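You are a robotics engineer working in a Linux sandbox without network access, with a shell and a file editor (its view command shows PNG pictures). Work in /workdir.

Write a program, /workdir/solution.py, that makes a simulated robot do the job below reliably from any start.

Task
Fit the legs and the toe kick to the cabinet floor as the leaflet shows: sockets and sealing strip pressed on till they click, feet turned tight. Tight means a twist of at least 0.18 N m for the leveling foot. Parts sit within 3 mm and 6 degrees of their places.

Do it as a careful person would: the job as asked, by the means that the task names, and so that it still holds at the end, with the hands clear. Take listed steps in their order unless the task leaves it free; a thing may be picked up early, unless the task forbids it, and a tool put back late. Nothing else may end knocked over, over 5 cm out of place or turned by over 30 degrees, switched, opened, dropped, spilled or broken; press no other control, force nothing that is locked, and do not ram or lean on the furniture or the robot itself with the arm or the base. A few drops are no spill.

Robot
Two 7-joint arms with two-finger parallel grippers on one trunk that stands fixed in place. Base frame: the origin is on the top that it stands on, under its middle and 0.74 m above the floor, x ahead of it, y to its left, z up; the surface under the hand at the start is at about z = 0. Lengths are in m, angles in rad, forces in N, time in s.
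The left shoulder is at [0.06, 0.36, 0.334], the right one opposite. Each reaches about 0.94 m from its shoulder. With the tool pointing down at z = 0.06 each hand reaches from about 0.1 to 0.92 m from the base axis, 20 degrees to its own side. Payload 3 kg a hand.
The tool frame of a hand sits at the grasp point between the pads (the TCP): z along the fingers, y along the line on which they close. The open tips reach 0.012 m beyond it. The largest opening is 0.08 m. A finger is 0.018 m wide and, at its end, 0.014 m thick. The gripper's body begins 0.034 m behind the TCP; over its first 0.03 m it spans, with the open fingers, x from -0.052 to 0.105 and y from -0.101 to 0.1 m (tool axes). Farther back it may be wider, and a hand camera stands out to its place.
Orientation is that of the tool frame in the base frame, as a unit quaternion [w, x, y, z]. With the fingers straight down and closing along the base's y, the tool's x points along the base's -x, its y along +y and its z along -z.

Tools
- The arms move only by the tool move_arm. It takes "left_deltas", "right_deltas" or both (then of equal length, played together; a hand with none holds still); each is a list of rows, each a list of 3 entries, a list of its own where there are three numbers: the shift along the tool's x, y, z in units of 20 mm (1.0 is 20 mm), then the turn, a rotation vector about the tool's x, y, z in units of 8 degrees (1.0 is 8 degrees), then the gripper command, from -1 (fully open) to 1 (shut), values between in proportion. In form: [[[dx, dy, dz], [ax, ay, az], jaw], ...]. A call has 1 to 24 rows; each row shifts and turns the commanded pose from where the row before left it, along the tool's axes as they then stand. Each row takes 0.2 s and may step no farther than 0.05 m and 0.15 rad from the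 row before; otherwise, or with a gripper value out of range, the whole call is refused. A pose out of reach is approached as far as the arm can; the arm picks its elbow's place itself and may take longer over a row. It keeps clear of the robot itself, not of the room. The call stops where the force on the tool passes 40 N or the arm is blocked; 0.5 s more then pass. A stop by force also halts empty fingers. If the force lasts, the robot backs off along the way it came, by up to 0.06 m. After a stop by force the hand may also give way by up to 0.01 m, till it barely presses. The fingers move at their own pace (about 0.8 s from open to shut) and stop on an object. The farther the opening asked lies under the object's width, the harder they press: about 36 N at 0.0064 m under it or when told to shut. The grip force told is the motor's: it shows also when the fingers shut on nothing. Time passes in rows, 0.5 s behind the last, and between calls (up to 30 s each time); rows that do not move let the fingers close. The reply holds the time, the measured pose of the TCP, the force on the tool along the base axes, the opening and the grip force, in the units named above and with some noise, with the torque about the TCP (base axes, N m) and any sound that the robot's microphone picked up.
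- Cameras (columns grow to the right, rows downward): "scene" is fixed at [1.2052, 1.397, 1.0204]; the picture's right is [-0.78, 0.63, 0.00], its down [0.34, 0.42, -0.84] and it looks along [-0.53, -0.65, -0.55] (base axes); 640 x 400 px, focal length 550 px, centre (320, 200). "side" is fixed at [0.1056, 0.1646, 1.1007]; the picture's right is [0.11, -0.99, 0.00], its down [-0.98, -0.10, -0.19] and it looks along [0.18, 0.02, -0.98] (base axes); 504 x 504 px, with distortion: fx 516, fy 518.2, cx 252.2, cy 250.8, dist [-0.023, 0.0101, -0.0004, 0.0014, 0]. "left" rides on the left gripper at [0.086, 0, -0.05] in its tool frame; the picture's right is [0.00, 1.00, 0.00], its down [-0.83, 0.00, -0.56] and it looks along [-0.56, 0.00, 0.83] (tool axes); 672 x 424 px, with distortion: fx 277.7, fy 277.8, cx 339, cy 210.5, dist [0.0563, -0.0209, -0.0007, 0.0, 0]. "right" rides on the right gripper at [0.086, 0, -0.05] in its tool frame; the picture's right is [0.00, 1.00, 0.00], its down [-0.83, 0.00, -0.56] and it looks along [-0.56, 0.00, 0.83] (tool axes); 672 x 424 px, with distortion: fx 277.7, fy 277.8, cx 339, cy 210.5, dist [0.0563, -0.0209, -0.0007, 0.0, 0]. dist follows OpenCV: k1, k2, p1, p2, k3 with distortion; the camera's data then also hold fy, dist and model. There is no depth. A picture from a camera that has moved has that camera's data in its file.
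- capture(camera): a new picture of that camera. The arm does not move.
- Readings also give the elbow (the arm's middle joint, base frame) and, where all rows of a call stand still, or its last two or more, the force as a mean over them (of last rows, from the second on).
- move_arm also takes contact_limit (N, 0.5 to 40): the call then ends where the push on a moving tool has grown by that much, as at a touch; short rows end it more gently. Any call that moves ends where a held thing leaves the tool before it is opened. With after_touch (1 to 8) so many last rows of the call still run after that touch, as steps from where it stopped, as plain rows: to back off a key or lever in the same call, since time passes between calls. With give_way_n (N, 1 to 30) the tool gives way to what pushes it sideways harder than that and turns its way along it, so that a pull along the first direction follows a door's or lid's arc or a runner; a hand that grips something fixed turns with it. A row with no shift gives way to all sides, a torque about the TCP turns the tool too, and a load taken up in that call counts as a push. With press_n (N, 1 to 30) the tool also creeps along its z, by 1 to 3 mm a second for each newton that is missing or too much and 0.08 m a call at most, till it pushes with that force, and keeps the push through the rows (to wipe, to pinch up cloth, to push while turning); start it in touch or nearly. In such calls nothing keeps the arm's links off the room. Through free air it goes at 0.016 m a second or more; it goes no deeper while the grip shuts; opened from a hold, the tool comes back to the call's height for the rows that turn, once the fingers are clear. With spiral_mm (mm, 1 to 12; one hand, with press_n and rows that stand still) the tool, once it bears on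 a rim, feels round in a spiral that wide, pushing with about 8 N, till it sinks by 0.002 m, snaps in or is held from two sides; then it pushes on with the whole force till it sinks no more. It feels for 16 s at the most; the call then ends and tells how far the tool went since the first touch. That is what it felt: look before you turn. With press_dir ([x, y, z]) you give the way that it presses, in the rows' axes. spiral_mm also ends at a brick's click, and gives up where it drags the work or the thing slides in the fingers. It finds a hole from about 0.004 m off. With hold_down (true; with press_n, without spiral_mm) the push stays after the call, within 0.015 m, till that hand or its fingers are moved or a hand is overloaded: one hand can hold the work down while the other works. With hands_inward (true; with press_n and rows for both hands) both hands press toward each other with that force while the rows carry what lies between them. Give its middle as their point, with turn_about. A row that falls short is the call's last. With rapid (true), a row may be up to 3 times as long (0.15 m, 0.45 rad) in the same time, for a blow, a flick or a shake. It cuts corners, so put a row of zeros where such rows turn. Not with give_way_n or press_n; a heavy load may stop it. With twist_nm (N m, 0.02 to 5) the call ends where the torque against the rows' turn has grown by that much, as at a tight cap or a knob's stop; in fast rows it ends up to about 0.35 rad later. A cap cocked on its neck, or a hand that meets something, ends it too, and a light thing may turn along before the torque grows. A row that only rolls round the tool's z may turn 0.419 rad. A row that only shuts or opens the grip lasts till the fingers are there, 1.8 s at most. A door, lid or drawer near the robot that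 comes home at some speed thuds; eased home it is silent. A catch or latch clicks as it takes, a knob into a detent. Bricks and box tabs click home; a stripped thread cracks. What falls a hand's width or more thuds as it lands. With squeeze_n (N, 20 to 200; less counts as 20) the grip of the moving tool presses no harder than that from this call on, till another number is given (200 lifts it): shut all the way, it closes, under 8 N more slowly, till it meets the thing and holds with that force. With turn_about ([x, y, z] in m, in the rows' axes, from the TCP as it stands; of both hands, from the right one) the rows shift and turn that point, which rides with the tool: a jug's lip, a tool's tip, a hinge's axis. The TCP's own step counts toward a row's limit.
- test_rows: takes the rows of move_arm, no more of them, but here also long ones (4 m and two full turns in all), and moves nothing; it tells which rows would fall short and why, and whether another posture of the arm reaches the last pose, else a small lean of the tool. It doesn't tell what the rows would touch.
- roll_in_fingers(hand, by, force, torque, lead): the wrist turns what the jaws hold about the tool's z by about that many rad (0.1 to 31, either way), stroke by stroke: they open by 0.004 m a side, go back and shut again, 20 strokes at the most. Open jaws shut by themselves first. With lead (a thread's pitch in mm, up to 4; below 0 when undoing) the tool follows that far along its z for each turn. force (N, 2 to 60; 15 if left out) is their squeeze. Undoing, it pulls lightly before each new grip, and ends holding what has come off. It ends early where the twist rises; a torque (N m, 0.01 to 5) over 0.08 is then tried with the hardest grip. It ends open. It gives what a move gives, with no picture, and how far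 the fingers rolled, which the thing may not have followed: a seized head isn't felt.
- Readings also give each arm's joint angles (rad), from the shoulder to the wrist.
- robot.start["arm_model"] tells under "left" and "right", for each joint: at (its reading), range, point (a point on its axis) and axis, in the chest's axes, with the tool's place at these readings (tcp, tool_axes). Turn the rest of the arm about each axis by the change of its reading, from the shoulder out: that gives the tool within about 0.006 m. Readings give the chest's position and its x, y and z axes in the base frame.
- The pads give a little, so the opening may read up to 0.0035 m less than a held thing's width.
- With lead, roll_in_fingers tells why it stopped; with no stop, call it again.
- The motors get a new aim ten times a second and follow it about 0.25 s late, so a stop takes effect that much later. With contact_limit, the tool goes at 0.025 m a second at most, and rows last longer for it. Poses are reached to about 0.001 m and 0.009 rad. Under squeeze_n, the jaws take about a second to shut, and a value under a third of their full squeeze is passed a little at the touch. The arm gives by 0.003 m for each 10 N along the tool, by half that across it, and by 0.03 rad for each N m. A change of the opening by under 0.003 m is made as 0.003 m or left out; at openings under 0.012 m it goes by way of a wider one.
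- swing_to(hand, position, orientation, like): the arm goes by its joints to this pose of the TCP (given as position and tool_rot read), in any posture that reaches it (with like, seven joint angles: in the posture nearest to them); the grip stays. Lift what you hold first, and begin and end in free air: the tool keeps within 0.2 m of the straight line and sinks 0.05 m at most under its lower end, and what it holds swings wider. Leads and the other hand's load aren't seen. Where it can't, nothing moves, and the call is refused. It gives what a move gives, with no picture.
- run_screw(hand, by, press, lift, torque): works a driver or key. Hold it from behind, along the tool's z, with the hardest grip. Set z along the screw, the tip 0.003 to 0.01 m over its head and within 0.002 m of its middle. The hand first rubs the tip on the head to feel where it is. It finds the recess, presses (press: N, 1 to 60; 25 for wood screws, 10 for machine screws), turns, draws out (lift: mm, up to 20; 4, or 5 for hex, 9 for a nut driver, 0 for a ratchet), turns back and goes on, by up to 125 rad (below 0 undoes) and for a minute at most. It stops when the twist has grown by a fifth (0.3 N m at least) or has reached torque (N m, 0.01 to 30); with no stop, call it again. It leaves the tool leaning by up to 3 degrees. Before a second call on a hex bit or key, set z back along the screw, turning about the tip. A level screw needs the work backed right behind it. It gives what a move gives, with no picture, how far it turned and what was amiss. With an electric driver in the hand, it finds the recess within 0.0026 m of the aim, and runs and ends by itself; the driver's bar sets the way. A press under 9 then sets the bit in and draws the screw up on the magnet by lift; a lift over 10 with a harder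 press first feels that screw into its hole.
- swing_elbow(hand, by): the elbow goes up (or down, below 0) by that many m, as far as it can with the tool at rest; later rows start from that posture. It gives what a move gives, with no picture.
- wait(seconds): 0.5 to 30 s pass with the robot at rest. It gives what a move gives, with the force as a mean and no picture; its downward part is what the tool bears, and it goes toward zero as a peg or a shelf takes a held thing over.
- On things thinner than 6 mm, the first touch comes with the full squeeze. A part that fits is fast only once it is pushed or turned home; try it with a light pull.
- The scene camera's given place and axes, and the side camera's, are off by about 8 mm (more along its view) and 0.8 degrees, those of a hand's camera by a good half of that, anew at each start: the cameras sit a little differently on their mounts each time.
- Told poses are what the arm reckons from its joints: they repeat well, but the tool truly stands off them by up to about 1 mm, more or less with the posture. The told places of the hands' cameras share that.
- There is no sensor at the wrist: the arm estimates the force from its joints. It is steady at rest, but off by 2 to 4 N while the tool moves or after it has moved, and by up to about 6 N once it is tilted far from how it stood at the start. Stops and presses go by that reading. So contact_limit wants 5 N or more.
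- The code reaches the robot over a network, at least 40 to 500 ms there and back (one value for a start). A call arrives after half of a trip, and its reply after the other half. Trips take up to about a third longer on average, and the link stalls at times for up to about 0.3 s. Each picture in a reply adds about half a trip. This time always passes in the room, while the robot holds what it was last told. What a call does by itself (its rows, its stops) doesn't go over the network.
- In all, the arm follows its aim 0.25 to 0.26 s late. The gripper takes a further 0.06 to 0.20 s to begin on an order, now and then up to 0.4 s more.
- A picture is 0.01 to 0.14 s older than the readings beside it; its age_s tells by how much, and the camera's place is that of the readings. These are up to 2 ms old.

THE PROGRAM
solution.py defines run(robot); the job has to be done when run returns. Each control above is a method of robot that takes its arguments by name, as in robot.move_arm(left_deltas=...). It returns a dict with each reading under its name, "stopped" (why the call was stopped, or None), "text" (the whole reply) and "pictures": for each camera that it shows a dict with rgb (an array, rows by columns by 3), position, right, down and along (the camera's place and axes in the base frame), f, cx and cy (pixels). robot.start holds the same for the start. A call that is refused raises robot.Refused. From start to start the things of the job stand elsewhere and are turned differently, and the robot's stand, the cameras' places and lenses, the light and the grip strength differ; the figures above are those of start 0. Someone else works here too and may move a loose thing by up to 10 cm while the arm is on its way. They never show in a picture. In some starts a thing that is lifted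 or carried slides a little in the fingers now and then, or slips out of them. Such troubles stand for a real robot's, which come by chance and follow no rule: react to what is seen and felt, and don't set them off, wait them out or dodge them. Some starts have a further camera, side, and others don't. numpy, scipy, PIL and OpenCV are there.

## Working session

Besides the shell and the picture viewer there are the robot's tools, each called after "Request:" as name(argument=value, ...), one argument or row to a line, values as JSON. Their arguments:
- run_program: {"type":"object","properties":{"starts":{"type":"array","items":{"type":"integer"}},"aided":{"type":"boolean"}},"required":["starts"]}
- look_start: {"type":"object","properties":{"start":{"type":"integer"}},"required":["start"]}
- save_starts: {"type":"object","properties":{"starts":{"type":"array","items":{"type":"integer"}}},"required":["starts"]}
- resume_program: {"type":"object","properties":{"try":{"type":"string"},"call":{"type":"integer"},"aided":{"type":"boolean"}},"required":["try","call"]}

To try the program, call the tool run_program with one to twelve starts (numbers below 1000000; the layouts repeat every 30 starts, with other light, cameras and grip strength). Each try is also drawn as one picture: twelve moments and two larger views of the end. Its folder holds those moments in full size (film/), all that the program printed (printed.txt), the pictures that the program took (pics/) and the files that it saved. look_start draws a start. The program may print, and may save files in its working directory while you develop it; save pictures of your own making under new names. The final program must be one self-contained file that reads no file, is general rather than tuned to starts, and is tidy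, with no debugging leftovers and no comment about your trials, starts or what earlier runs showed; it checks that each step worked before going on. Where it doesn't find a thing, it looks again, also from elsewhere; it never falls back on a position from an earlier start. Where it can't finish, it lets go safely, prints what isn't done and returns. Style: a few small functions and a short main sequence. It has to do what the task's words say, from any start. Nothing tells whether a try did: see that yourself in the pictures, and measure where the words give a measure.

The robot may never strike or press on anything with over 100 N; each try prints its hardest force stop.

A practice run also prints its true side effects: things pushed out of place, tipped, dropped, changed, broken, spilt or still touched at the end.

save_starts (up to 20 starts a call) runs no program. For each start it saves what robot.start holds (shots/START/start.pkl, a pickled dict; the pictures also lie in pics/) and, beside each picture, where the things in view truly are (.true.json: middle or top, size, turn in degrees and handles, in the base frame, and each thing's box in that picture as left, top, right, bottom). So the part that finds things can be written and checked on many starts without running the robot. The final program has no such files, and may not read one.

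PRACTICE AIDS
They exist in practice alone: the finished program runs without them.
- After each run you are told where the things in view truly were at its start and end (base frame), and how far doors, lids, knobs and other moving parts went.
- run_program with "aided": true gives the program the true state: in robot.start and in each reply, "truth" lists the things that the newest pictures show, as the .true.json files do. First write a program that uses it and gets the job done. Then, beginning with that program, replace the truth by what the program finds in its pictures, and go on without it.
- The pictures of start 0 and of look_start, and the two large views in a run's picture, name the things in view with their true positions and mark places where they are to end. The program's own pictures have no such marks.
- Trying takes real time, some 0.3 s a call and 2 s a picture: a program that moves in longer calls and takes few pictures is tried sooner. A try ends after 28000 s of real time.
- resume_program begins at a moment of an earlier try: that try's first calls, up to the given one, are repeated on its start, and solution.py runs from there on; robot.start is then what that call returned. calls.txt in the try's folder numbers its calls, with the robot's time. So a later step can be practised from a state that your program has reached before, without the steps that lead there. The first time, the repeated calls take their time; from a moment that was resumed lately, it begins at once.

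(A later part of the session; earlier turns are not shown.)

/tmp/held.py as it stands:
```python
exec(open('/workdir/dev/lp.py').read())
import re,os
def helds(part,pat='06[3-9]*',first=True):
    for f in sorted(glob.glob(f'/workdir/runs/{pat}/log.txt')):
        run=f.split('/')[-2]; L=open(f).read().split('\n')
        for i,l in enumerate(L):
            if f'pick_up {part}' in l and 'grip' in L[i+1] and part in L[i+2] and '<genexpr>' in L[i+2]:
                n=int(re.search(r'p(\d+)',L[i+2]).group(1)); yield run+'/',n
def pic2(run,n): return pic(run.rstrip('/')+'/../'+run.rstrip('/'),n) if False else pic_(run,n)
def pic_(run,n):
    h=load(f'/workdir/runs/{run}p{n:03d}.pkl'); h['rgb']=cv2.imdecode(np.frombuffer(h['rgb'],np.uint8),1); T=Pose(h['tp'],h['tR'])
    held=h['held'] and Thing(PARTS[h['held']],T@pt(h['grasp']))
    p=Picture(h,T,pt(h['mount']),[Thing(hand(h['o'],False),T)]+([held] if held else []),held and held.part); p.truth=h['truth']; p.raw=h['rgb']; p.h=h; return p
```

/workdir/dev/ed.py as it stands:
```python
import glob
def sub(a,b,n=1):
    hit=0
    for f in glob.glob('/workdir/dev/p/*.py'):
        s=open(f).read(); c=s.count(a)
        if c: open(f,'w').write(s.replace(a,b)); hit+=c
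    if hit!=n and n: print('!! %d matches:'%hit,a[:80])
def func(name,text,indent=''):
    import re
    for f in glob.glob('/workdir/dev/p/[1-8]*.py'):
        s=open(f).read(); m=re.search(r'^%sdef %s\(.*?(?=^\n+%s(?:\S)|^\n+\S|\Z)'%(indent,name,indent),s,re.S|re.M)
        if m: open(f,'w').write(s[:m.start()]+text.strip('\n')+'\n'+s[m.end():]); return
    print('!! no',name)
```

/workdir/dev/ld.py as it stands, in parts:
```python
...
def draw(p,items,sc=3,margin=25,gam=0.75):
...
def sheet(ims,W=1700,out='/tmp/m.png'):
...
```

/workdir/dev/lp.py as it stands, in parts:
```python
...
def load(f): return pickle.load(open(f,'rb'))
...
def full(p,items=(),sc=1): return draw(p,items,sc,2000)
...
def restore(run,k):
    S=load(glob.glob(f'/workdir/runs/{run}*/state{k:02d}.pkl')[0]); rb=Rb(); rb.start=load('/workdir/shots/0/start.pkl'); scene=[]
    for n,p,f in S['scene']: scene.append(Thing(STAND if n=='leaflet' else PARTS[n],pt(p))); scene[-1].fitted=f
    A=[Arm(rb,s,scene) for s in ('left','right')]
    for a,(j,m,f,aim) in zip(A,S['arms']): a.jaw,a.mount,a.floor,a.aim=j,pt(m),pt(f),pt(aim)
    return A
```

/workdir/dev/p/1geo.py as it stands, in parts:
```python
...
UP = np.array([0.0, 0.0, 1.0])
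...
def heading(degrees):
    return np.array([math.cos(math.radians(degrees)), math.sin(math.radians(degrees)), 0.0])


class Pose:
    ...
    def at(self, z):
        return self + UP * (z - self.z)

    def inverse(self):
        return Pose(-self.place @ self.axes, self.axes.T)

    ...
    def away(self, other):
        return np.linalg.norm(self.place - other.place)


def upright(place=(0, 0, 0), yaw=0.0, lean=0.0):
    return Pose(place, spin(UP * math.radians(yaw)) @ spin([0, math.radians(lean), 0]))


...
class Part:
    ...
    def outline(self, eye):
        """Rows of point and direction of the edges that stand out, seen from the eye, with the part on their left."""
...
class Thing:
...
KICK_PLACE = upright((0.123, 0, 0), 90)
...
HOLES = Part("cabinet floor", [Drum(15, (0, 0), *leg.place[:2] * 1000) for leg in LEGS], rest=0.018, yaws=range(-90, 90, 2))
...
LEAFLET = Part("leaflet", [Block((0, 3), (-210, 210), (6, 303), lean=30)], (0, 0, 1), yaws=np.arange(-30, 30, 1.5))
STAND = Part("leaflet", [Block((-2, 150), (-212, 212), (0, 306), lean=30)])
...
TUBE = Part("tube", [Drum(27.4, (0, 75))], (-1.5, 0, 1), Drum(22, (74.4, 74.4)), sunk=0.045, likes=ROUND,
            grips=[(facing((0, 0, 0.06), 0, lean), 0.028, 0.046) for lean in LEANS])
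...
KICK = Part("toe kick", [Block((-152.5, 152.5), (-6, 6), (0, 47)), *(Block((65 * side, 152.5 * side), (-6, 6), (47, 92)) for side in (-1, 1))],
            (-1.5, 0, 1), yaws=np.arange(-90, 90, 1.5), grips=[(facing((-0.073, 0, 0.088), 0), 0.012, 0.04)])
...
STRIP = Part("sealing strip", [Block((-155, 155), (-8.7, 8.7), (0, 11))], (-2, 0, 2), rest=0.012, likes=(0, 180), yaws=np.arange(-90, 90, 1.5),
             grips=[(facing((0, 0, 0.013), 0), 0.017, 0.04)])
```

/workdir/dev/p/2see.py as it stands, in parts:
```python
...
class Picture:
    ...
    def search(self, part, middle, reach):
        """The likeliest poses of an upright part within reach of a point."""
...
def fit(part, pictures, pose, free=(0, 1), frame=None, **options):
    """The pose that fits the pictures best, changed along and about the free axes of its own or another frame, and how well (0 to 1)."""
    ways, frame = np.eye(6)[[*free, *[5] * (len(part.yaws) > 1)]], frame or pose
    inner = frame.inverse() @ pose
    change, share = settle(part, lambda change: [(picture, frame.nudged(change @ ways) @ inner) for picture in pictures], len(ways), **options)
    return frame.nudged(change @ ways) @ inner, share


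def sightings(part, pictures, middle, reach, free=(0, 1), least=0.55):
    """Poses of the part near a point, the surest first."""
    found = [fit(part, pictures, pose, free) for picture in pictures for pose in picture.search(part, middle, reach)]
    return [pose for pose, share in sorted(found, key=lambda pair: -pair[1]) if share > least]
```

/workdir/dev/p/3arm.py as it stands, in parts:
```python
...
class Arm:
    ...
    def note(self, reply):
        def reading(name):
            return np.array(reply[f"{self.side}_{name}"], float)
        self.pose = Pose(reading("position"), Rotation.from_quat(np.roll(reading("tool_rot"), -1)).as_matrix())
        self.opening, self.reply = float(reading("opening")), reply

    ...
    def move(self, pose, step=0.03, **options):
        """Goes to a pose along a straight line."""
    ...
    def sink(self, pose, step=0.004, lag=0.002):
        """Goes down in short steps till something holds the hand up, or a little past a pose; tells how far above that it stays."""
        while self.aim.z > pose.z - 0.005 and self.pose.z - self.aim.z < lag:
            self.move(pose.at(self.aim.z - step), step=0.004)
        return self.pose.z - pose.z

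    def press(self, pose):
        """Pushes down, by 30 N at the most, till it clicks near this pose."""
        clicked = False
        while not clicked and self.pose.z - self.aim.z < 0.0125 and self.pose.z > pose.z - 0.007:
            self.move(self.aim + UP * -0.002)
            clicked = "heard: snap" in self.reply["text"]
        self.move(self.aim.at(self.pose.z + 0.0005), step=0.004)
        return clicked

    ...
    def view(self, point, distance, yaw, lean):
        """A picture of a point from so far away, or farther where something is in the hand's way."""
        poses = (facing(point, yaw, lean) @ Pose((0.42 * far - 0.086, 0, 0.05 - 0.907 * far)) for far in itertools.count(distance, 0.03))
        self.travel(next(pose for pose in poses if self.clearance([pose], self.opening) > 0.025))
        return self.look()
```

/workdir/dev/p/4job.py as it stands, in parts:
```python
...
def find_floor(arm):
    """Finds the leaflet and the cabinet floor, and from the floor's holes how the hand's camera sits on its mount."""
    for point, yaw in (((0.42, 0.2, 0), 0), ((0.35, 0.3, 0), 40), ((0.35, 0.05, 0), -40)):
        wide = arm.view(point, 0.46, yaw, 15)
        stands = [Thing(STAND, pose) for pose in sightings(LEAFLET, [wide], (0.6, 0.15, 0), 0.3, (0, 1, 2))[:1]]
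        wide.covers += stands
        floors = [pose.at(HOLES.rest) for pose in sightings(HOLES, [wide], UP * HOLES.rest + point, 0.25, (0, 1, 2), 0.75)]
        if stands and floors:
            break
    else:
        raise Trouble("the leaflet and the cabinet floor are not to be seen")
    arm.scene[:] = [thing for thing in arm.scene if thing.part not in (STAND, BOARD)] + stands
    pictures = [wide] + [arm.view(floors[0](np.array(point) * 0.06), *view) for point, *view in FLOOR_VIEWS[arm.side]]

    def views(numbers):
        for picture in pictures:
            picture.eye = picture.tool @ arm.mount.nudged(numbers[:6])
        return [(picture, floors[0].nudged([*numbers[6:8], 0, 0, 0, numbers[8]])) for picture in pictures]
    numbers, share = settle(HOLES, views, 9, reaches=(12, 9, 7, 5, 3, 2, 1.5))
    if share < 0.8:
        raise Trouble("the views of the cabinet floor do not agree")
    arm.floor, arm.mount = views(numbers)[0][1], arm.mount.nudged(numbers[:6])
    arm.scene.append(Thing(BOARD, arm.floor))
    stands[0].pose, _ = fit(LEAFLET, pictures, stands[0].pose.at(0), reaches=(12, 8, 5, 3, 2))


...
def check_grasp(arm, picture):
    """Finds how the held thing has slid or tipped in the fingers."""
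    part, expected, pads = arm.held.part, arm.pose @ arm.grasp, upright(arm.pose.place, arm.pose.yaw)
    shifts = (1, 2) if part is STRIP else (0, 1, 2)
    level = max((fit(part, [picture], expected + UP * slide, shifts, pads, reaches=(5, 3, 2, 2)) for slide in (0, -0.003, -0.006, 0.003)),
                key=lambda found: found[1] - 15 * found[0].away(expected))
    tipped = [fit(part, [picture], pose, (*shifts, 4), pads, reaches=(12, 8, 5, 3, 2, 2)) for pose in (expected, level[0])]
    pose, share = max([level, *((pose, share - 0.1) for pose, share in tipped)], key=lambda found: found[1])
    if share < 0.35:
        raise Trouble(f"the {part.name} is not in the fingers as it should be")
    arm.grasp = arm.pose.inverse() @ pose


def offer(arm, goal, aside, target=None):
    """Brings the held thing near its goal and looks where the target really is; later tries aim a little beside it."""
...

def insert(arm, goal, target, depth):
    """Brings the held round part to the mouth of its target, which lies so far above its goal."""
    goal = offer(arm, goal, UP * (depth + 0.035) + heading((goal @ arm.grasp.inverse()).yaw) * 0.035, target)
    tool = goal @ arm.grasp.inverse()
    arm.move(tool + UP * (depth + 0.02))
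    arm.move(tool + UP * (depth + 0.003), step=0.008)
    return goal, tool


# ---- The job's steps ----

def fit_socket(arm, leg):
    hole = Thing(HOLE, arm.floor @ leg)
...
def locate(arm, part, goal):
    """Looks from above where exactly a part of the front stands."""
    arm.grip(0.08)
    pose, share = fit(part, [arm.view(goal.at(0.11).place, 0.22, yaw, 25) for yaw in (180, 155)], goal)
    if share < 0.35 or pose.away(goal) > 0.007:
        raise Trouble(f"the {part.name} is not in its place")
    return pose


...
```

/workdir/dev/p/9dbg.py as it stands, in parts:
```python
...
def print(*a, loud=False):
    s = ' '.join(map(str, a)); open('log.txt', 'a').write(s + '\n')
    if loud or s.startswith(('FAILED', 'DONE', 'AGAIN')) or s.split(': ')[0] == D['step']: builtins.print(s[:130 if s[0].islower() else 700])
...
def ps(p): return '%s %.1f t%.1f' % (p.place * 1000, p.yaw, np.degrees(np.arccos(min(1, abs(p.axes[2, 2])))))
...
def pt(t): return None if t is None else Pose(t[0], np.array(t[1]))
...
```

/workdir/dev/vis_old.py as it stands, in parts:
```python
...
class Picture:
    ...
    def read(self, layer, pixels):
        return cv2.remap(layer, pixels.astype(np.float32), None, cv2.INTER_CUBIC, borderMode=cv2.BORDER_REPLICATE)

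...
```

```bash
cd /workdir/dev; cat > /tmp/a.py <<'E'
exec(open('/tmp/held.py').read())
L,R=restore('065_start35',31)
goal=R.floor@KICK_PLACE+UP*0.084
ims=[]
for n in (65,66,69,70):
    p=pic_('065_start35/',n); ims.append(full(p,[(STRIP,goal)],1.25))
sheet(ims)
for ns in ((65,66),(67,68),(69,70)):
    P=[pic_('065_start35/',n) for n in ns]
    for dy in (-6,-4,-2,0,2,4,6):
        pose,sh=fit(STRIP,P,goal+np.array([0,dy/1000,0])); kp,ks=fit(KICK,P,R.floor@KICK_PLACE+np.array([0,dy/1000,0])); print(ns,dy,ps(pose),'%.2f'%sh,'|',ps(kp),'%.2f'%ks)
E
python3 /tmp/a.py
```

```text
(65, 66) -6 [467.33 189.28 102.  ] 90.0 t0.0 0.77 | [465.44 189.2   18.  ] 90.1 t0.0 0.37
(65, 66) -4 [467.34 193.91 102.  ] 90.0 t0.0 0.84 | [465.43 189.18  18.  ] 90.1 t0.0 0.37
(65, 66) -2 [467.33 193.99 102.  ] 90.0 t0.0 0.84 | [465.46 189.23  18.  ] 90.1 t0.0 0.37
(65, 66) 0 [467.33 193.98 102.  ] 90.0 t0.0 0.84 | [465.47 195.25  18.  ] 90.1 t0.0 0.35
(65, 66) 2 [467.32 198.8  102.  ] 90.1 t0.0 0.88 | [465.51 195.62  18.  ] 90.1 t0.0 0.35
(65, 66) 4 [467.33 198.85 102.  ] 90.1 t0.0 0.88 | [465.43 203.71  18.  ] 90.1 t0.0 0.39
(65, 66) 6 [467.33 198.8  102.  ] 90.1 t0.0 0.89 | [465.42 203.71  18.  ] 90.0 t0.0 0.39
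(67, 68) -6 [467.69 193.48 102.  ] 90.2 t0.0 0.82 | [465.72 188.79  18.  ] 90.2 t0.0 0.39
(67, 68) -4 [467.72 193.59 102.  ] 90.2 t0.0 0.81 | [465.74 188.85  18.  ] 90.2 t0.0 0.39
(67, 68) -2 [467.71 193.56 102.  ] 90.2 t0.0 0.80 | [465.8  192.42  18.  ] 90.1 t0.0 0.35
(67, 68) 0 [467.71 193.71 102.  ] 90.2 t0.0 0.81 | [465.75 193.7   18.  ] 90.2 t0.0 0.38
(67, 68) 2 [467.69 199.38 102.  ] 90.2 t0.0 0.86 | [465.7  194.93  18.  ] 90.2 t0.0 0.38
(67, 68) 4 [467.7 199.4 102. ] 90.2 t0.0 0.86 | [465.71 200.26  18.  ] 90.1 t0.0 0.36
(67, 68) 6 [467.7 199.4 102. ] 90.2 t0.0 0.86 | [465.62 204.55  18.  ] 90.1 t0.0 0.38
(69, 70) -6 [467.75 189.74 102.  ] 90.0 t0.0 0.79 | [465.7  189.49  18.  ] 90.0 t0.0 0.38
(69, 70) -4 [467.78 194.16 102.  ] 90.0 t0.0 0.85 | [465.69 189.47  18.  ] 90.0 t0.0 0.38
(69, 70) -2 [467.77 194.15 102.  ] 90.0 t0.0 0.85 | [465.69 189.46  18.  ] 90.0 t0.0 0.38
(69, 70) 0 [467.78 194.16 102.  ] 90.0 t0.0 0.86 | [465.76 194.35  18.  ] 90.0 t0.0 0.37
(69, 70) 2 [467.76 200.61 102.  ] 90.0 t0.0 0.91 | [465.86 197.05  18.  ] 90.0 t0.0 0.37
(69, 70) 4 [467.76 200.59 102.  ] 90.0 t0.0 0.91 | [465.87 197.05  18.  ] 90.0 t0.0 0.37
(69, 70) 6 [467.76 200.6  102.  ] 90.0 t0.0 0.91 | [465.83 205.72  18.  ] 90.0 t0.0 0.38
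```

View /tmp/m.png

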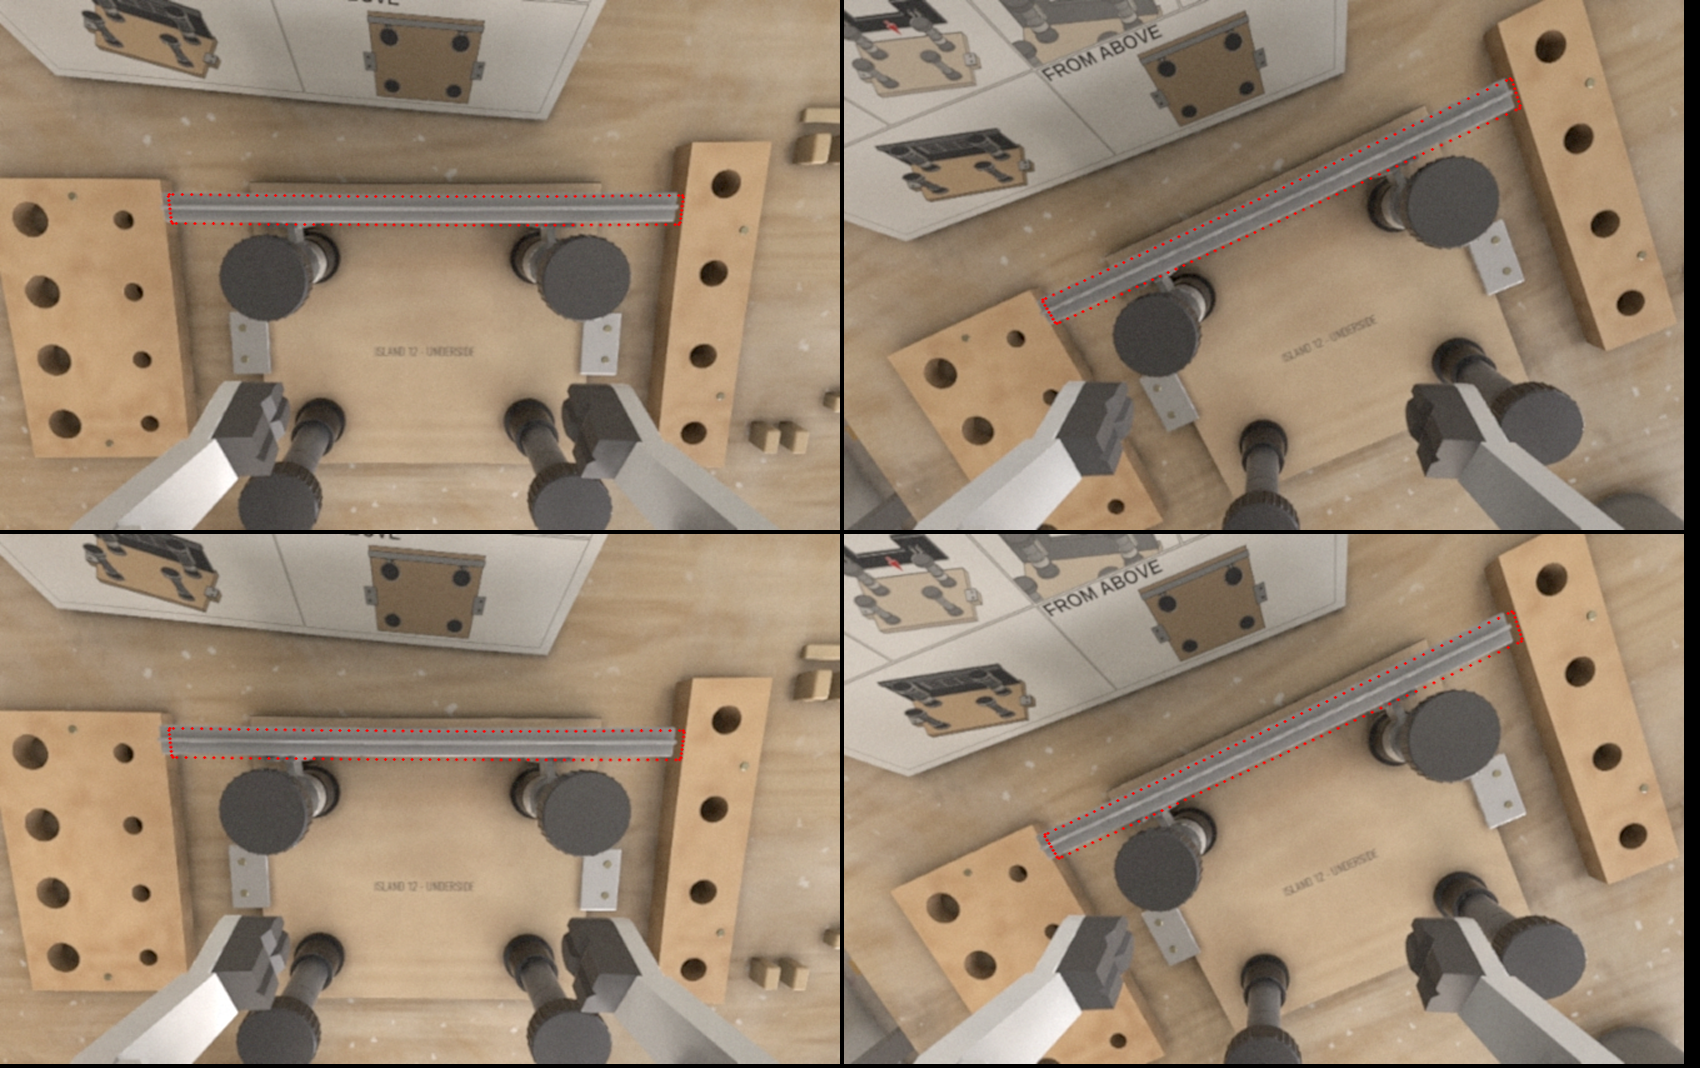

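```bash
cd /workdir/dev; cat > /tmp/a.py <<'E'
exec(open('/tmp/held.py').read())
ims=[]
p=pic_('065_start41/',31); ex=p.tool@pt(p.h['grasp']); print(ps(ex))
pads=upright(p.tool.place,p.tool.yaw)
for sl in (0,-0.003,-0.006,0.003):
    q,sh=fit(TUBE,[p],ex+UP*sl,(0,1,2),pads,reaches=(5,3,2,2)); print(ps(q),sh)
ims.append(draw(p,[(TUBE,ex)],4)); ims.append(draw(p,[(TUBE,q)],4)); ims.append(full(p,[],1))
sheet(ims)
E
python3 /tmp/a.py; grep -h "held tube" ../runs/06[35]*/log.txt | awk '{print $4,$5,$6,$7,$8,$9,$10,$11,$12,$13,$14,$15,$16,$17,$18,$19,$20,$21,$22,$23,$24,$25}' | head -90
```

```text
[449.76 116.71  79.1 ] 37.8 t0.1
[450.07 117.28  78.48] 37.8 t0.1 0.7636363636363637
[450.86 117.73  76.96] 37.8 t0.1 0.5932046957594101
[448.51 116.33  74.02] 37.8 t0.1 0.4976497279510175
[448.37 116.2   81.72] 37.8 t0.1 1.0
0.89 d [-1.5 0.8 -1.4] [ 0. -0. 0.] -> [392.9 118. 78.9] 142.2 t0.3 TRUE [0.394, 0.117, 0.117] y-60.0 t1 z[0.08,
0.76 d [ 0.3 -0.6 2.9] [-0. -0. -0.] -> [253.6 128.2 83. ] 104.7 t0.1 TRUE [0.254, 0.129, 0.118] y-61.0 t1
0.72 d [ 0.3 0.3 -0.4] [-0. 0. -0.] -> [457.6 290.3 79.7] -7.7 t0.2 TRUE [0.458, 0.29, 0.118] y-45.0 t1 z[0.08,
0.89 d [-0.6 0.5 0.2] [0. 0. 0.] -> [295.5 286.5 80.2] -15.3 t0.1 TRUE [0.296, 0.286, 0.118] y-60.0 t0 z[0.08, 0.156]
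0.86 d [-0.4 0.6 -1.4] [-0. 0. -0.] -> [395.9 118.1 78.7] 142.8 t0.1 TRUE [0.396, 0.117, 0.117] y-75.0 t0 z[0.08, 0.155]
0.89 d [ 0.1 0.7 -0.1] [-0. -0. -0.] -> [254.3 129.3 79.6] 105.1 t0.1 TRUE [0.254, 0.128, 0.118] y-60.0 t0 z[0.08,
0.78 d [-0.5 0.1 0.1] [-0. 0. -0.] -> [457.3 291.8 80.8] -7.5 t0.2 TRUE [0.458, 0.291, 0.118] y-45.0 t0 z[0.081, 0.156]
0.88 d [-0.5 -0. 0.3] [ 0. -0. -0.] -> [296. 286. 80.8] -15.0 t0.2 TRUE [0.296, 0.286, 0.118] y-60.0 t0 z[0.08,
0.73 d [ 0.9 -0.6 1.9] [ 0. -0. 0.] -> [396.2 115.1 81.8] 142.6 t0.1 TRUE [0.395, 0.116, 0.096] y-22.0 t0
0.98 d [ -8.6 6.5 -17.2] [-0. -8.9 -0. ] -> [387. 122.5 62.3] 142.5 t9.0 TRUE [0.392, 0.119, 0.099] y-22.0 t9
0.85 d [-1. 0.5 3.6] [-0. -0. -0.] -> [283.9 68.1 83.3] -52.6 t0.1 TRUE [0.285, 0.068, 0.117] y-101.0 t0 z[0.079, 0.154]
0.82 d [ 0.5 -0.2 -0.6] [ 0. -0. 0.] -> [458.8 289.6 78.8] -7.7 t0.2 TRUE [0.458, 0.29, 0.118] y-53.0 t0
0.77 d [0.7 0.2 0. ] [-0. 0. -0.] -> [458.9 100.3 80. ] 7.5 t0.1 TRUE [0.458, 0.1, 0.118] y-45.0 t0
0.75 d [ 0.7 -0. -0.5] [0. 0. 0.] -> [297.7 90.1 79.3] -7.3 t0.0 TRUE [0.297, 0.09, 0.117] y-173.0 t0 z[0.079,
0.80 d [-0.6 0.2 0.3] [-0. -0. -0.] -> [457.5 291.1 79.9] -7.3 t0.2 TRUE [0.458, 0.291, 0.117] y-45.0 t0 z[0.08, 0.155]
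0.87 d [-0.6 0.3 0.4] [-0. -0. 0.] -> [296. 286.6 80.5] -15.1 t0.3 TRUE [0.297, 0.286, 0.118] y-60.0 t0 z[0.08, 0.156]
0.86 d [-1. 0.8 -0.6] [-0. -0. 0.] -> [394. 117.1 79.2] 142.4 t0.2 TRUE [0.394, 0.117, 0.117] y-60.0 t0 z[0.079, 0.155]
0.78 d [-0.2 0.7 0.1] [0. 0. 0.] -> [252.8 130. 79.9] 104.7 t0.1 TRUE [0.253, 0.129, 0.118] y-61.0 t0 z[0.08, 0.155]
0.92 d [0.5 0. 0.3] [ 0. -0.6 -0. ] -> [458.9 290.2 80.1] -7.5 t0.5 TRUE [0.459, 0.29, 0.117] y-45.0 t0
0.92 d [-0.3 0.2 0.6] [ 0. -0. -0.] -> [296.6 285.5 80.5] -15.0 t0.2 TRUE [0.297, 0.285, 0.118] y-60.0 t0 z[0.08,
0.77 d [ 0.8 1.3 -0.2] [-0. -0. -0.] -> [444.4 124.8 80. ] 52.6 t0.1 TRUE [0.444, 0.124, 0.117] y-150.0 t0
0.80 d [-0.2 0.7 0. ] [-0. -0. -0.] -> [253.2 130.2 80.4] 105.0 t0.2 TRUE [0.254, 0.129, 0.118] y-60.0 t0 z[0.081,
0.86 d [-0.1 0.3 -0.1] [-0. -0. -0.] -> [457.9 290.5 79.9] -7.4 t0.2 TRUE [0.458, 0.29, 0.118] y-45.0 t0 z[0.08, 0.155]
0.94 d [-0.5 0.4 0.3] [-0. -0. -0.] -> [296.7 286.4 80.7] -15.0 t0.0 TRUE [0.296, 0.286, 0.117] y-60.0 t0 z[0.08, 0.155]
1.00 d [-1.4 -0.5 2.6] [ 0. -0. 0.] -> [448.4 116.2 81.7] 37.8 t0.1 TRUE [0.45, 0.117, 0.116] y-15.0 t0 z[0.079,
0.95 d [-0. -0. 0.] [ 0. -0. -0.] -> [449.9 116.6 80. ] 37.8 t0.1 TRUE [0.451, 0.117, 0.114] y-15.0 t0
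0.95 d [-0. 0. -0.] [ 0. -0. 0.] -> [450.5 117. 80.1] 37.8 t0.1 TRUE [0.451, 0.118, 0.114] y-15.0 t0 z[0.077,
0.95 d [-0. -0. 0.] [ 0. -0. -0.] -> [450.5 116.2 79.9] 37.8 t0.1 TRUE [0.452, 0.117, 0.114] y-15.0 t0 z[0.077,
0.95 d [-0. -0. -0.] [ 0. -0. 0.] -> [450.6 116.5 80.1] 37.8 t0.1 TRUE [0.452, 0.117, 0.114] y-15.0 t0 z[0.077,
0.91 d [-0.1 -0.1 0.2] [ 0. -0. -0.] -> [449.7 116.8 80.5] 37.8 t0.1 TRUE [0.451, 0.117, 0.115] y-15.0 t0 z[0.077,
0.98 d [ 0.1 0. -0.3] [ 0. -0. -0.] -> [450.5 116.9 79.8] 37.8 t0.1 TRUE [0.452, 0.117, 0.114] y-15.0 t0
0.73 d [ 0.2 -0.6 -0.9] [ 0. -0. 0.] -> [440.7 65.1 79. ] -60.2 t0.2 TRUE [0.441, 0.064, 0.117] y-60.0
0.65 d [-0.5 0.4 -6.9] [0. 0. 0.] -> [266.8 60.2 73.3] -82.6 t0.3 TRUE [0.267, 0.059, 0.109] y109.0 t0 z[0.072, 0.147]
0.82 d [-0.6 0. -0.5] [-0. -0. 0.] -> [456.9 290.7 79.7] -7.6 t0.1 TRUE [0.458, 0.29, 0.118] y-45.0 t0 z[0.08, 0.155]
0.69 d [-0.9 0.1 0.5] [-0. 0. -0.] -> [295.5 285.9 81.2] -15.4 t0.1 TRUE [0.297, 0.286, 0.118] y-60.0 t1 z[0.08, 0.156]
0.88 d [-1.3 1.1 -0.4] [-0. 0. 0.] -> [393.9 117.4 79.7] 142.6 t0.2 TRUE [0.395, 0.117, 0.117] y-90.0 t0 z[0.08, 0.155]
0.93 d [-1. 0.3 0.3] [-0. 0. -0.] -> [227.8 105.3 80.1] 165.2 t0.1 TRUE [0.228, 0.105, 0.118] y0.0 t0 z[0.08, 0.155]
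0.76 d [-0.5 -0.1 0.1] [ 0. -0. 0.] -> [456.6 290.1 80.1] -7.6 t0.1 TRUE [0.457, 0.29, 0.118] y-45.0 t0 z[0.08,
0.83 d [-0.6 0.1 0.6] [-0. 0. 0.] -> [295.6 286.3 81. ] -14.8 t0.2 TRUE [0.296, 0.286, 0.118] y-60.0 t0 z[0.081,
```

View /tmp/m.png

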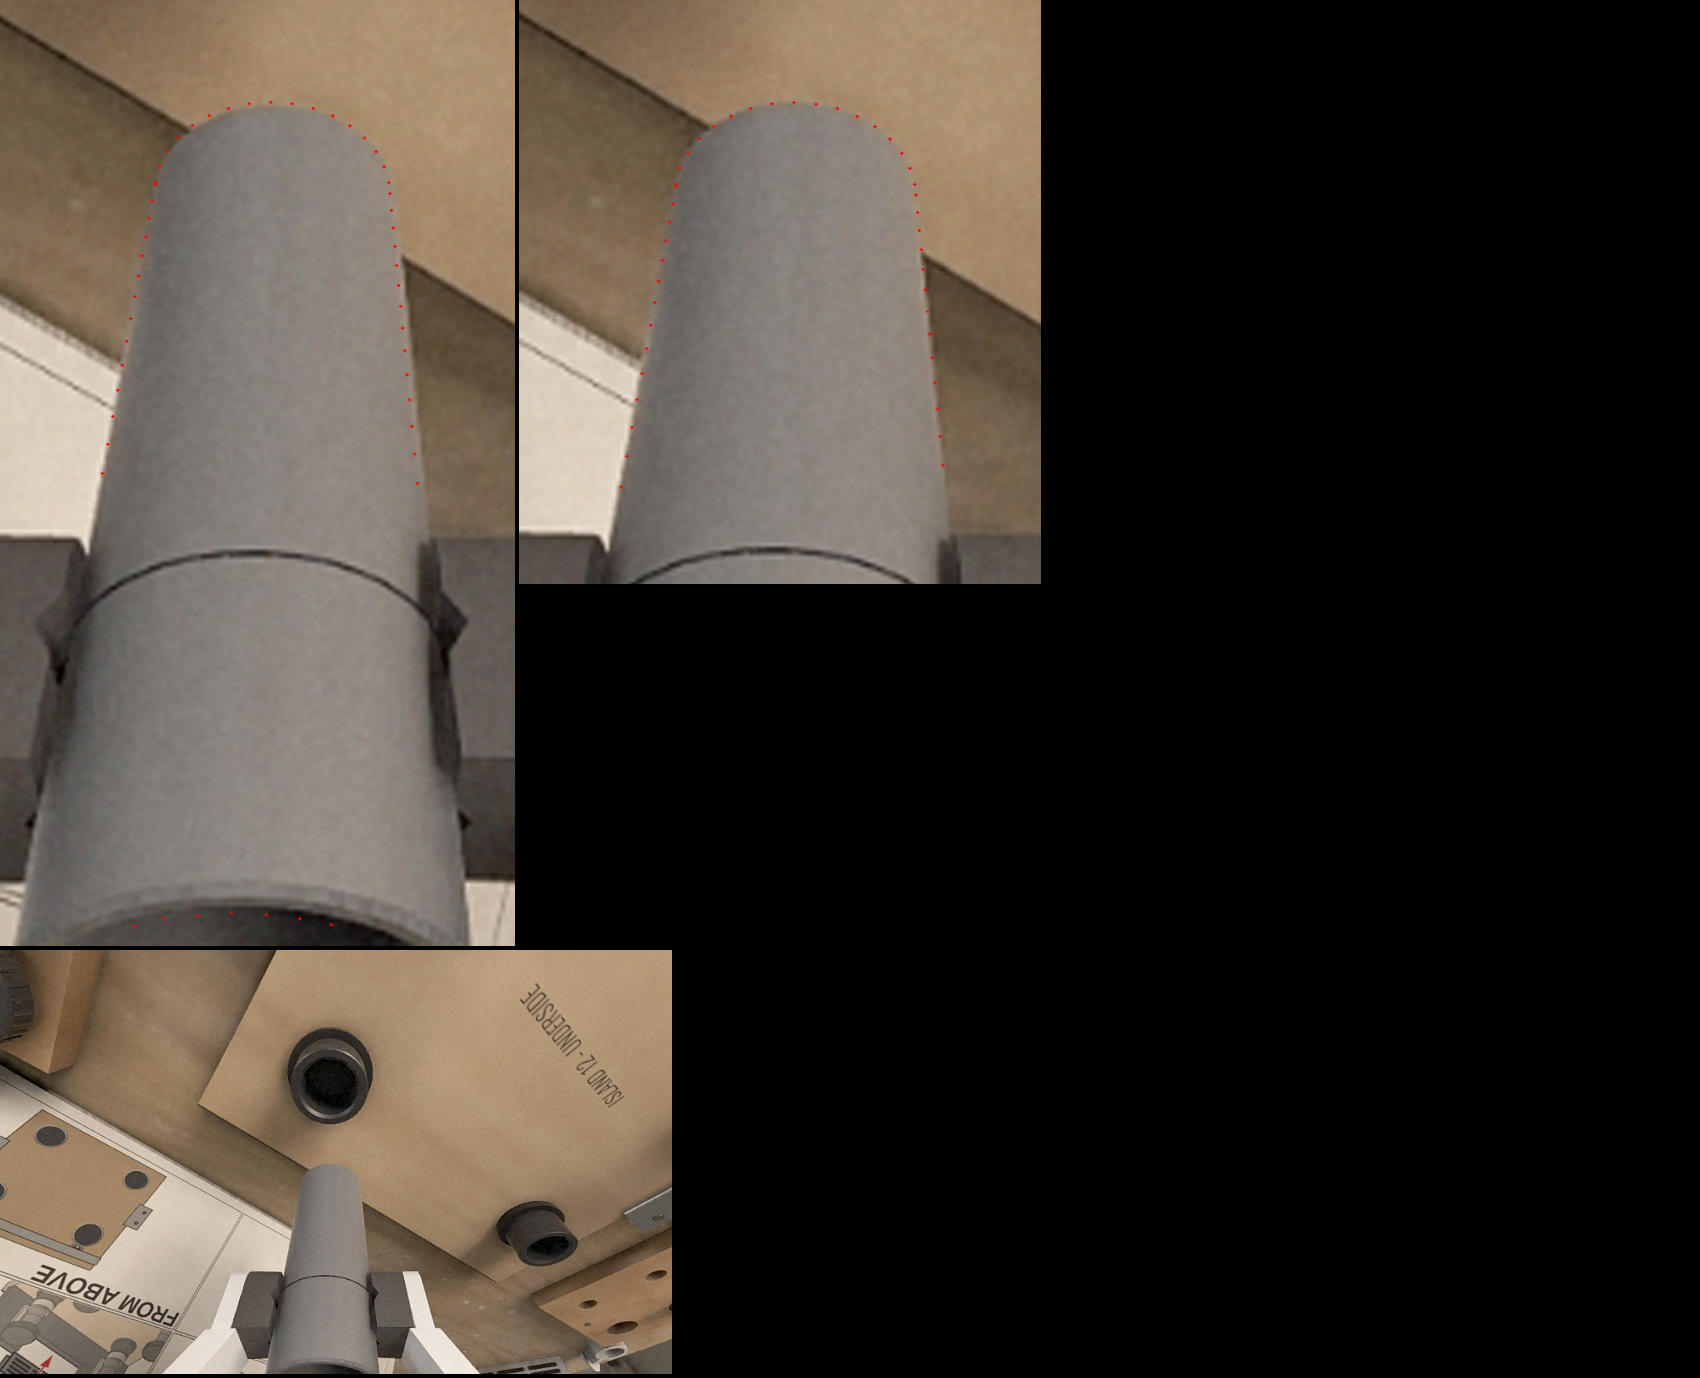

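```bash
cd /workdir/dev; cat > /tmp/a.py <<'E'
exec(open('/tmp/held.py').read())
import re
# held tube: diameter study
cases=[]
for f in sorted(glob.glob('/workdir/runs/06[35]*/log.txt')):
    run=f.split('/')[-2]+'/'; Ls=open(f).read().split('\n')
    for i,l in enumerate(Ls):
        if 'pick_up tube' in l and 'grip' in Ls[i+1] and 'held tube' in Ls[i+2]:
            cases.append((run,int(re.search(r'p(\d+)',Ls[i+2]).group(1))))
print(len(cases))
for d,starts in ((27.4,(0,-0.003,-0.006,0.003)),(27.4,(0,-0.003,-0.006)),(27.7,(0,-0.003,-0.006)),(28,(0,-0.003,-0.006))):
    TUBE.solids[0].radius=d/2000; E=[]
    for run,n in cases:
        p=pic_(run,n); ex=p.tool@pt(p.h['grasp']); pads=upright(p.tool.place,p.tool.yaw)
        q,sh=max((fit(TUBE,[p],ex+UP*sl,(0,1,2),pads,reaches=(5,3,2,2)) for sl in starts),key=lambda f:f[1]-15*f[0].away(ex))
        t=min((t for t in p.truth if t['name']=='leg tube'),key=lambda t:np.linalg.norm(np.array(t['centre'])-q(UP*0.0375)))
        e=(q(UP*0.0375)-t['centre'])@pads.axes*1000; E.append([*e,sh,*((ex(UP*0.0375)-t['centre'])@pads.axes*1000)])
    E=np.array(E); print(d,len(starts),'med',np.median(E,0),'sd',E.std(0),'max',abs(E).max(0))
print(E[abs(E[:,6])>1.5])
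E
python3 /tmp/a.py
```

```text
32
27.4 4 med [-0.4   0.15 -0.05  0.82 -0.08  0.1   0.05] sd [0.92 0.4  4.18 0.08 0.57 0.32 4.02] max [ 1.8   0.89 23.25  1.    1.81  0.8  21.4 ]
27.4 3 med [ 0.08  0.14 -0.22  0.81 -0.08  0.1   0.05] sd [0.93 0.39 3.8  0.08 0.57 0.32 4.02] max [ 1.57  0.8  21.36  0.94  1.81  0.8  21.4 ]
27.7 3 med [ 0.48  0.11 -0.51  0.83 -0.08  0.1   0.05] sd [0.89 0.38 3.78 0.08 0.57 0.32 4.02] max [ 2.11  0.8  20.73  0.96  1.81  0.8  21.4 ]
28 3 med [ 0.96  0.12 -0.91  0.84 -0.08  0.1   0.05] sd [0.86 0.39 3.77 0.08 0.57 0.32 4.02] max [ 2.29  0.84 20.4   0.98  1.81  0.8  21.4 ]
[[ 0.28  0.11 20.4   0.64 -0.39  0.15 21.4 ]
 [-0.17 -0.16  1.34  0.63 -0.66  0.31  8.7 ]]
```

```bash
cd /workdir/dev; python3 - <<'E'
import pickle,glob
h=pickle.load(open('/workdir/runs/065_start41/p031.pkl','rb'))
for t in h['truth']: print(t)
E
ls /workdir/runs/065_start17/ | tail -5; ls /workdir/runs/065_start17/film
```

```text
{'name': 'leg tube', 'centre': [0.26, 0.54, 0.038], 'size': [0.028, 0.028, 0.075], 'yaw': 0.0, 'tilt': 0, 'foot_top_z': [0.0, 0.075]}
{'name': 'leg tube', 'centre': [0.325, 0.54, 0.038], 'size': [0.028, 0.028, 0.075], 'yaw': 0.0, 'tilt': 0, 'foot_top_z': [0.0, 0.075]}
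{'name': 'leg tube', 'centre': [0.39, 0.54, 0.038], 'size': [0.028, 0.028, 0.075], 'yaw': 0.0, 'tilt': 0, 'foot_top_z': [0.0, 0.075]}
{'name': 'leg tube', 'centre': [0.45, 0.117, 0.116], 'size': [0.028, 0.028, 0.075], 'yaw': -15.0, 'tilt': 0, 'foot_top_z': [0.079, 0.154]}
{'name': 'toe kick clip', 'centre': [0.307, 0.627, 0.012], 'size': [0.037, 0.056, 0.023], 'yaw': -102.0, 'tilt': 0, 'foot_top_z': [0.0, 0.023]}
{'name': 'toe kick clip', 'centre': [0.5, 0.6, 0.012], 'size': [0.037, 0.056, 0.023], 'yaw': -62.0, 'tilt': 0, 'foot_top_z': [0.0, 0.023]}
{'name': 'toe kick', 'centre': [0.38, -0.146, 0.046], 'size': [0.305, 0.02, 0.092], 'yaw': -180.0, 'tilt': 0, 'foot_top_z': [0.0, 0.092]}
{'name': 'vent grille', 'centre': [0.617, 0.571, 0.025], 'size': [0.14, 0.017, 0.051], 'yaw': -27.0, 'tilt': 0, 'foot_top_z': [0.0, 0.051]}
{'name': 'leg socket', 'centre': [0.263, 0.295, 0.026], 'size': [0.048, 0.048, 0.039], 'yaw': -67.0, 'tilt': 0, 'foot_top_z': [0.006, 0.046]}
{'name': 'leveling foot', 'centre': [0.255, -0.06, 0.022], 'size': [0.054, 0.054, 0.037], 'yaw': 0.0, 'tilt': 0, 'foot_top_z': [0.003, 0.04]}
{'name': 'leg socket', 'centre': [0.423, 0.295, 0.026], 'size': [0.048, 0.048, 0.039], 'yaw': 41.0, 'tilt': 0, 'foot_top_z': [0.006, 0.045]}
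{'name': 'leveling foot', 'centre': [0.332, -0.06, 0.022], 'size': [0.054, 0.054, 0.037], 'yaw': 0.0, 'tilt': 0, 'foot_top_z': [0.003, 0.04]}
{'name': 'leg socket', 'centre': [0.263, 0.095, 0.026], 'size': [0.048, 0.048, 0.039], 'yaw': -37.0, 'tilt': 0, 'foot_top_z': [0.006, 0.045]}
{'name': 'leveling foot', 'centre': [0.409, -0.06, 0.022], 'size': [0.054, 0.054, 0.037], 'yaw': 0.0, 'tilt': 0, 'foot_top_z': [0.003, 0.04]}
{'name': 'leg socket', 'centre': [0.423, 0.095, 0.026], 'size': [0.048, 0.048, 0.039], 'yaw': -105.0, 'tilt': 0, 'foot_top_z': [0.006, 0.045]}
{'name': 'leveling foot', 'centre': [0.486, -0.06, 0.022], 'size': [0.054, 0.054, 0.037], 'yaw': 0.0, 'tilt': 0, 'foot_top_z': [0.003, 0.04]}
state05.pkl
state06.pkl
state07.pkl
state08.pkl
state09.pkl
00_0s.png
01_37s.png
02_91s.png
03_162s.png
04_236s.png
05_348s.png
06_467s.png
07_670s.png
08_1008s.png
09_1306s.png
10_1547s.png
11_1777s.png
```

```bash
cd /workdir/dev; cp -r p p_065; python3 - <<'E'
from ed import *
sub('''        floors = [pose.at(HOLES.rest) for pose in sightings(HOLES, [wide], UP * HOLES.rest + point, 0.25, (0, 1, 2), 0.75)]
''','''        floors = [pose.at(HOLES.rest) for pose in sightings(HOLES, [wide], UP * HOLES.rest + point, 0.25, (0, 1, 2), 0.75)
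                  if len(wide.outline(HOLES, pose)) > 0.8 * len(HOLES.points)]
''')
sub('shifts = (1, 2) if part is STRIP else (0, 1, 2)','shifts = (1, 2) if part in (STRIP, TUBE) else (0, 1, 2)')
sub('''    pose, share = fit(part, [arm.view(goal.at(0.11).place, 0.22, yaw, 25) for yaw in (180, 155)], goal)
''','''    pictures = [arm.view(goal.at(0.11).place, 0.22, yaw, 25) for yaw in (180, 155)]
    pose, share = max((fit(part, pictures, goal @ Pose((slide, 0, 0))) for slide in (0, -0.004, 0.004)), key=lambda found: found[1])
''')
sub('''    def press(self, pose):''','''    def feel(self):
        """Feels round in a spiral till the held thing sinks into the opening that it has missed."""
        self.move(self.aim.at(self.pose.z + 0.001))
        self.note(self.robot.move_arm(**{f"{self.side}_deltas": [[[0, 0, 0], [0, 0, 0], self.jaw]] * 3},
                                      press_n=10, spiral_mm=5, press_dir=(-UP @ self.aim.axes).tolist()))
        self.aim = self.pose

    def press(self, pose):''')
func('insert','''
def insert(arm, goal, target, depth):
    """Leads the held round part into the mouth of its target, which lies so far above its goal."""
    goal = offer(arm, goal, UP * (depth + 0.035) + heading((goal @ arm.grasp.inverse()).yaw) * 0.035, target)
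    tool = goal @ arm.grasp.inverse()
    arm.move(tool + UP * (depth + 0.02))
    arm.move(tool + UP * (depth + 0.003), step=0.008, contact_limit=15)
    if arm.sink(tool + UP * depth, step=0.003) > -0.002:
        arm.feel()
        return goal + arm.aim.at(tool.z).place - tool.place, arm.aim.at(tool.z)
    return goal, tool
''')
E
cat > exp1.py <<'E'

import os, random
START = int(os.getcwd().rsplit('start', 1)[-1].split('/')[0]) if 'start' in os.getcwd() else -1
builtins.print(os.getcwd(), START)
E
cat > /tmp/a.py <<'E'
exec(open('/tmp/held.py').read())
for f in sorted(glob.glob('/workdir/runs/06[35]*/')):
    run=f.split('/')[-2]+'/'
    if not run.startswith('065'): continue
    for n in (1,11):
        wide=pic_(run,n)
        st=[Thing(STAND, pose) for pose in sightings(LEAFLET, [wide], (0.6, 0.15, 0), 0.3, (0, 1, 2))[:1]]; wide.covers+=st
        fl=sightings(HOLES, [wide], UP * HOLES.rest + (0.42,0.2,0), 0.25, (0, 1, 2), 0.75)
        print(run,n,[(np.round(p.place*1000).tolist(),len(wide.outline(HOLES,p))) for p in fl][:3],len(HOLES.points))
E
python3 /tmp/a.py; head -30 /workdir/runs/065_start15/printed.txt; tail -5 /workdir/runs/065_start15/calls.txt
```

```text
065_start12/ 1 [([338.0, 194.0, 29.0], 144)] 148
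065_start12/ 11 [([334.0, 193.0, 26.0], 144)] 148
065_start14/ 1 [([341.0, 192.0, 20.0], 144)] 148
065_start14/ 11 [([346.0, 198.0, 17.0], 144)] 148
065_start15/ 1 [([343.0, 196.0, 20.0], 144), ([503.0, 195.0, 20.0], 72), ([550.0, 266.0, 12.0], 72)] 148
065_start15/ 11 [([503.0, 194.0, 16.0], 72), ([343.0, 194.0, 16.0], 144)] 148
065_start16/ 1 [([349.0, 195.0, 15.0], 144)] 148
065_start16/ 11 [([346.0, 195.0, 9.0], 144)] 148
065_start17/ 1 [([345.0, 197.0, 18.0], 144)] 148
065_start17/ 11 [([344.0, 193.0, 28.0], 144)] 148
065_start18/ 1 [([341.0, 194.0, 26.0], 144), ([550.0, 273.0, 8.0], 72)] 148
065_start18/ 11 [([342.0, 195.0, 17.0], 144), ([489.0, 395.0, 24.0], 60)] 148
065_start32/ 1 [([341.0, 198.0, 12.0], 144), ([530.0, 231.0, 20.0], 72)] 148
065_start32/ 11 [([337.0, 196.0, 18.0], 144), ([529.0, 228.0, 13.0], 72)] 148
065_start35/ 1 [([344.0, 198.0, 18.0], 144)] 148
065_start35/ 11 [([346.0, 193.0, 13.0], 144)] 148
065_start38/ 1 [([344.0, 196.0, 14.0], 144)] 148
065_start38/ 11 [([344.0, 203.0, 12.0], 144), ([536.0, 168.0, 9.0], 72)] 148
065_start41/ 1 [([344.0, 192.0, 20.0], 144), ([536.0, 154.0, 11.0], 72)] 148
065_start41/ 11 [([343.0, 190.0, 27.0], 144), ([550.0, 71.0, 22.0], 72)] 148
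065_start44/ 1 [([342.0, 192.0, 18.0], 144)] 148
065_start44/ 11 [([346.0, 190.0, 15.0], 144)] 148
065_start47/ 1 [([345.0, 199.0, 21.0], 144)] 148
065_start47/ 11 [([346.0, 194.0, 19.0], 144)] 148
fit_socket: the hole is not to be seen
fit_socket: the hole is not to be seen
fit_socket: the hole is not to be seen
fit_socket: the hole is not to be seen
fit_socket: the hole is not to be seen
fit_socket: the hole is not to be seen
fit_socket: the hole is not to be seen
FAILED 2 fit_socket
113 209.9 s move_arm
114 211.7 s move_arm
115 213.1 s move_arm
116 216.1 s swing_to
117 218.6 s swing_to
```

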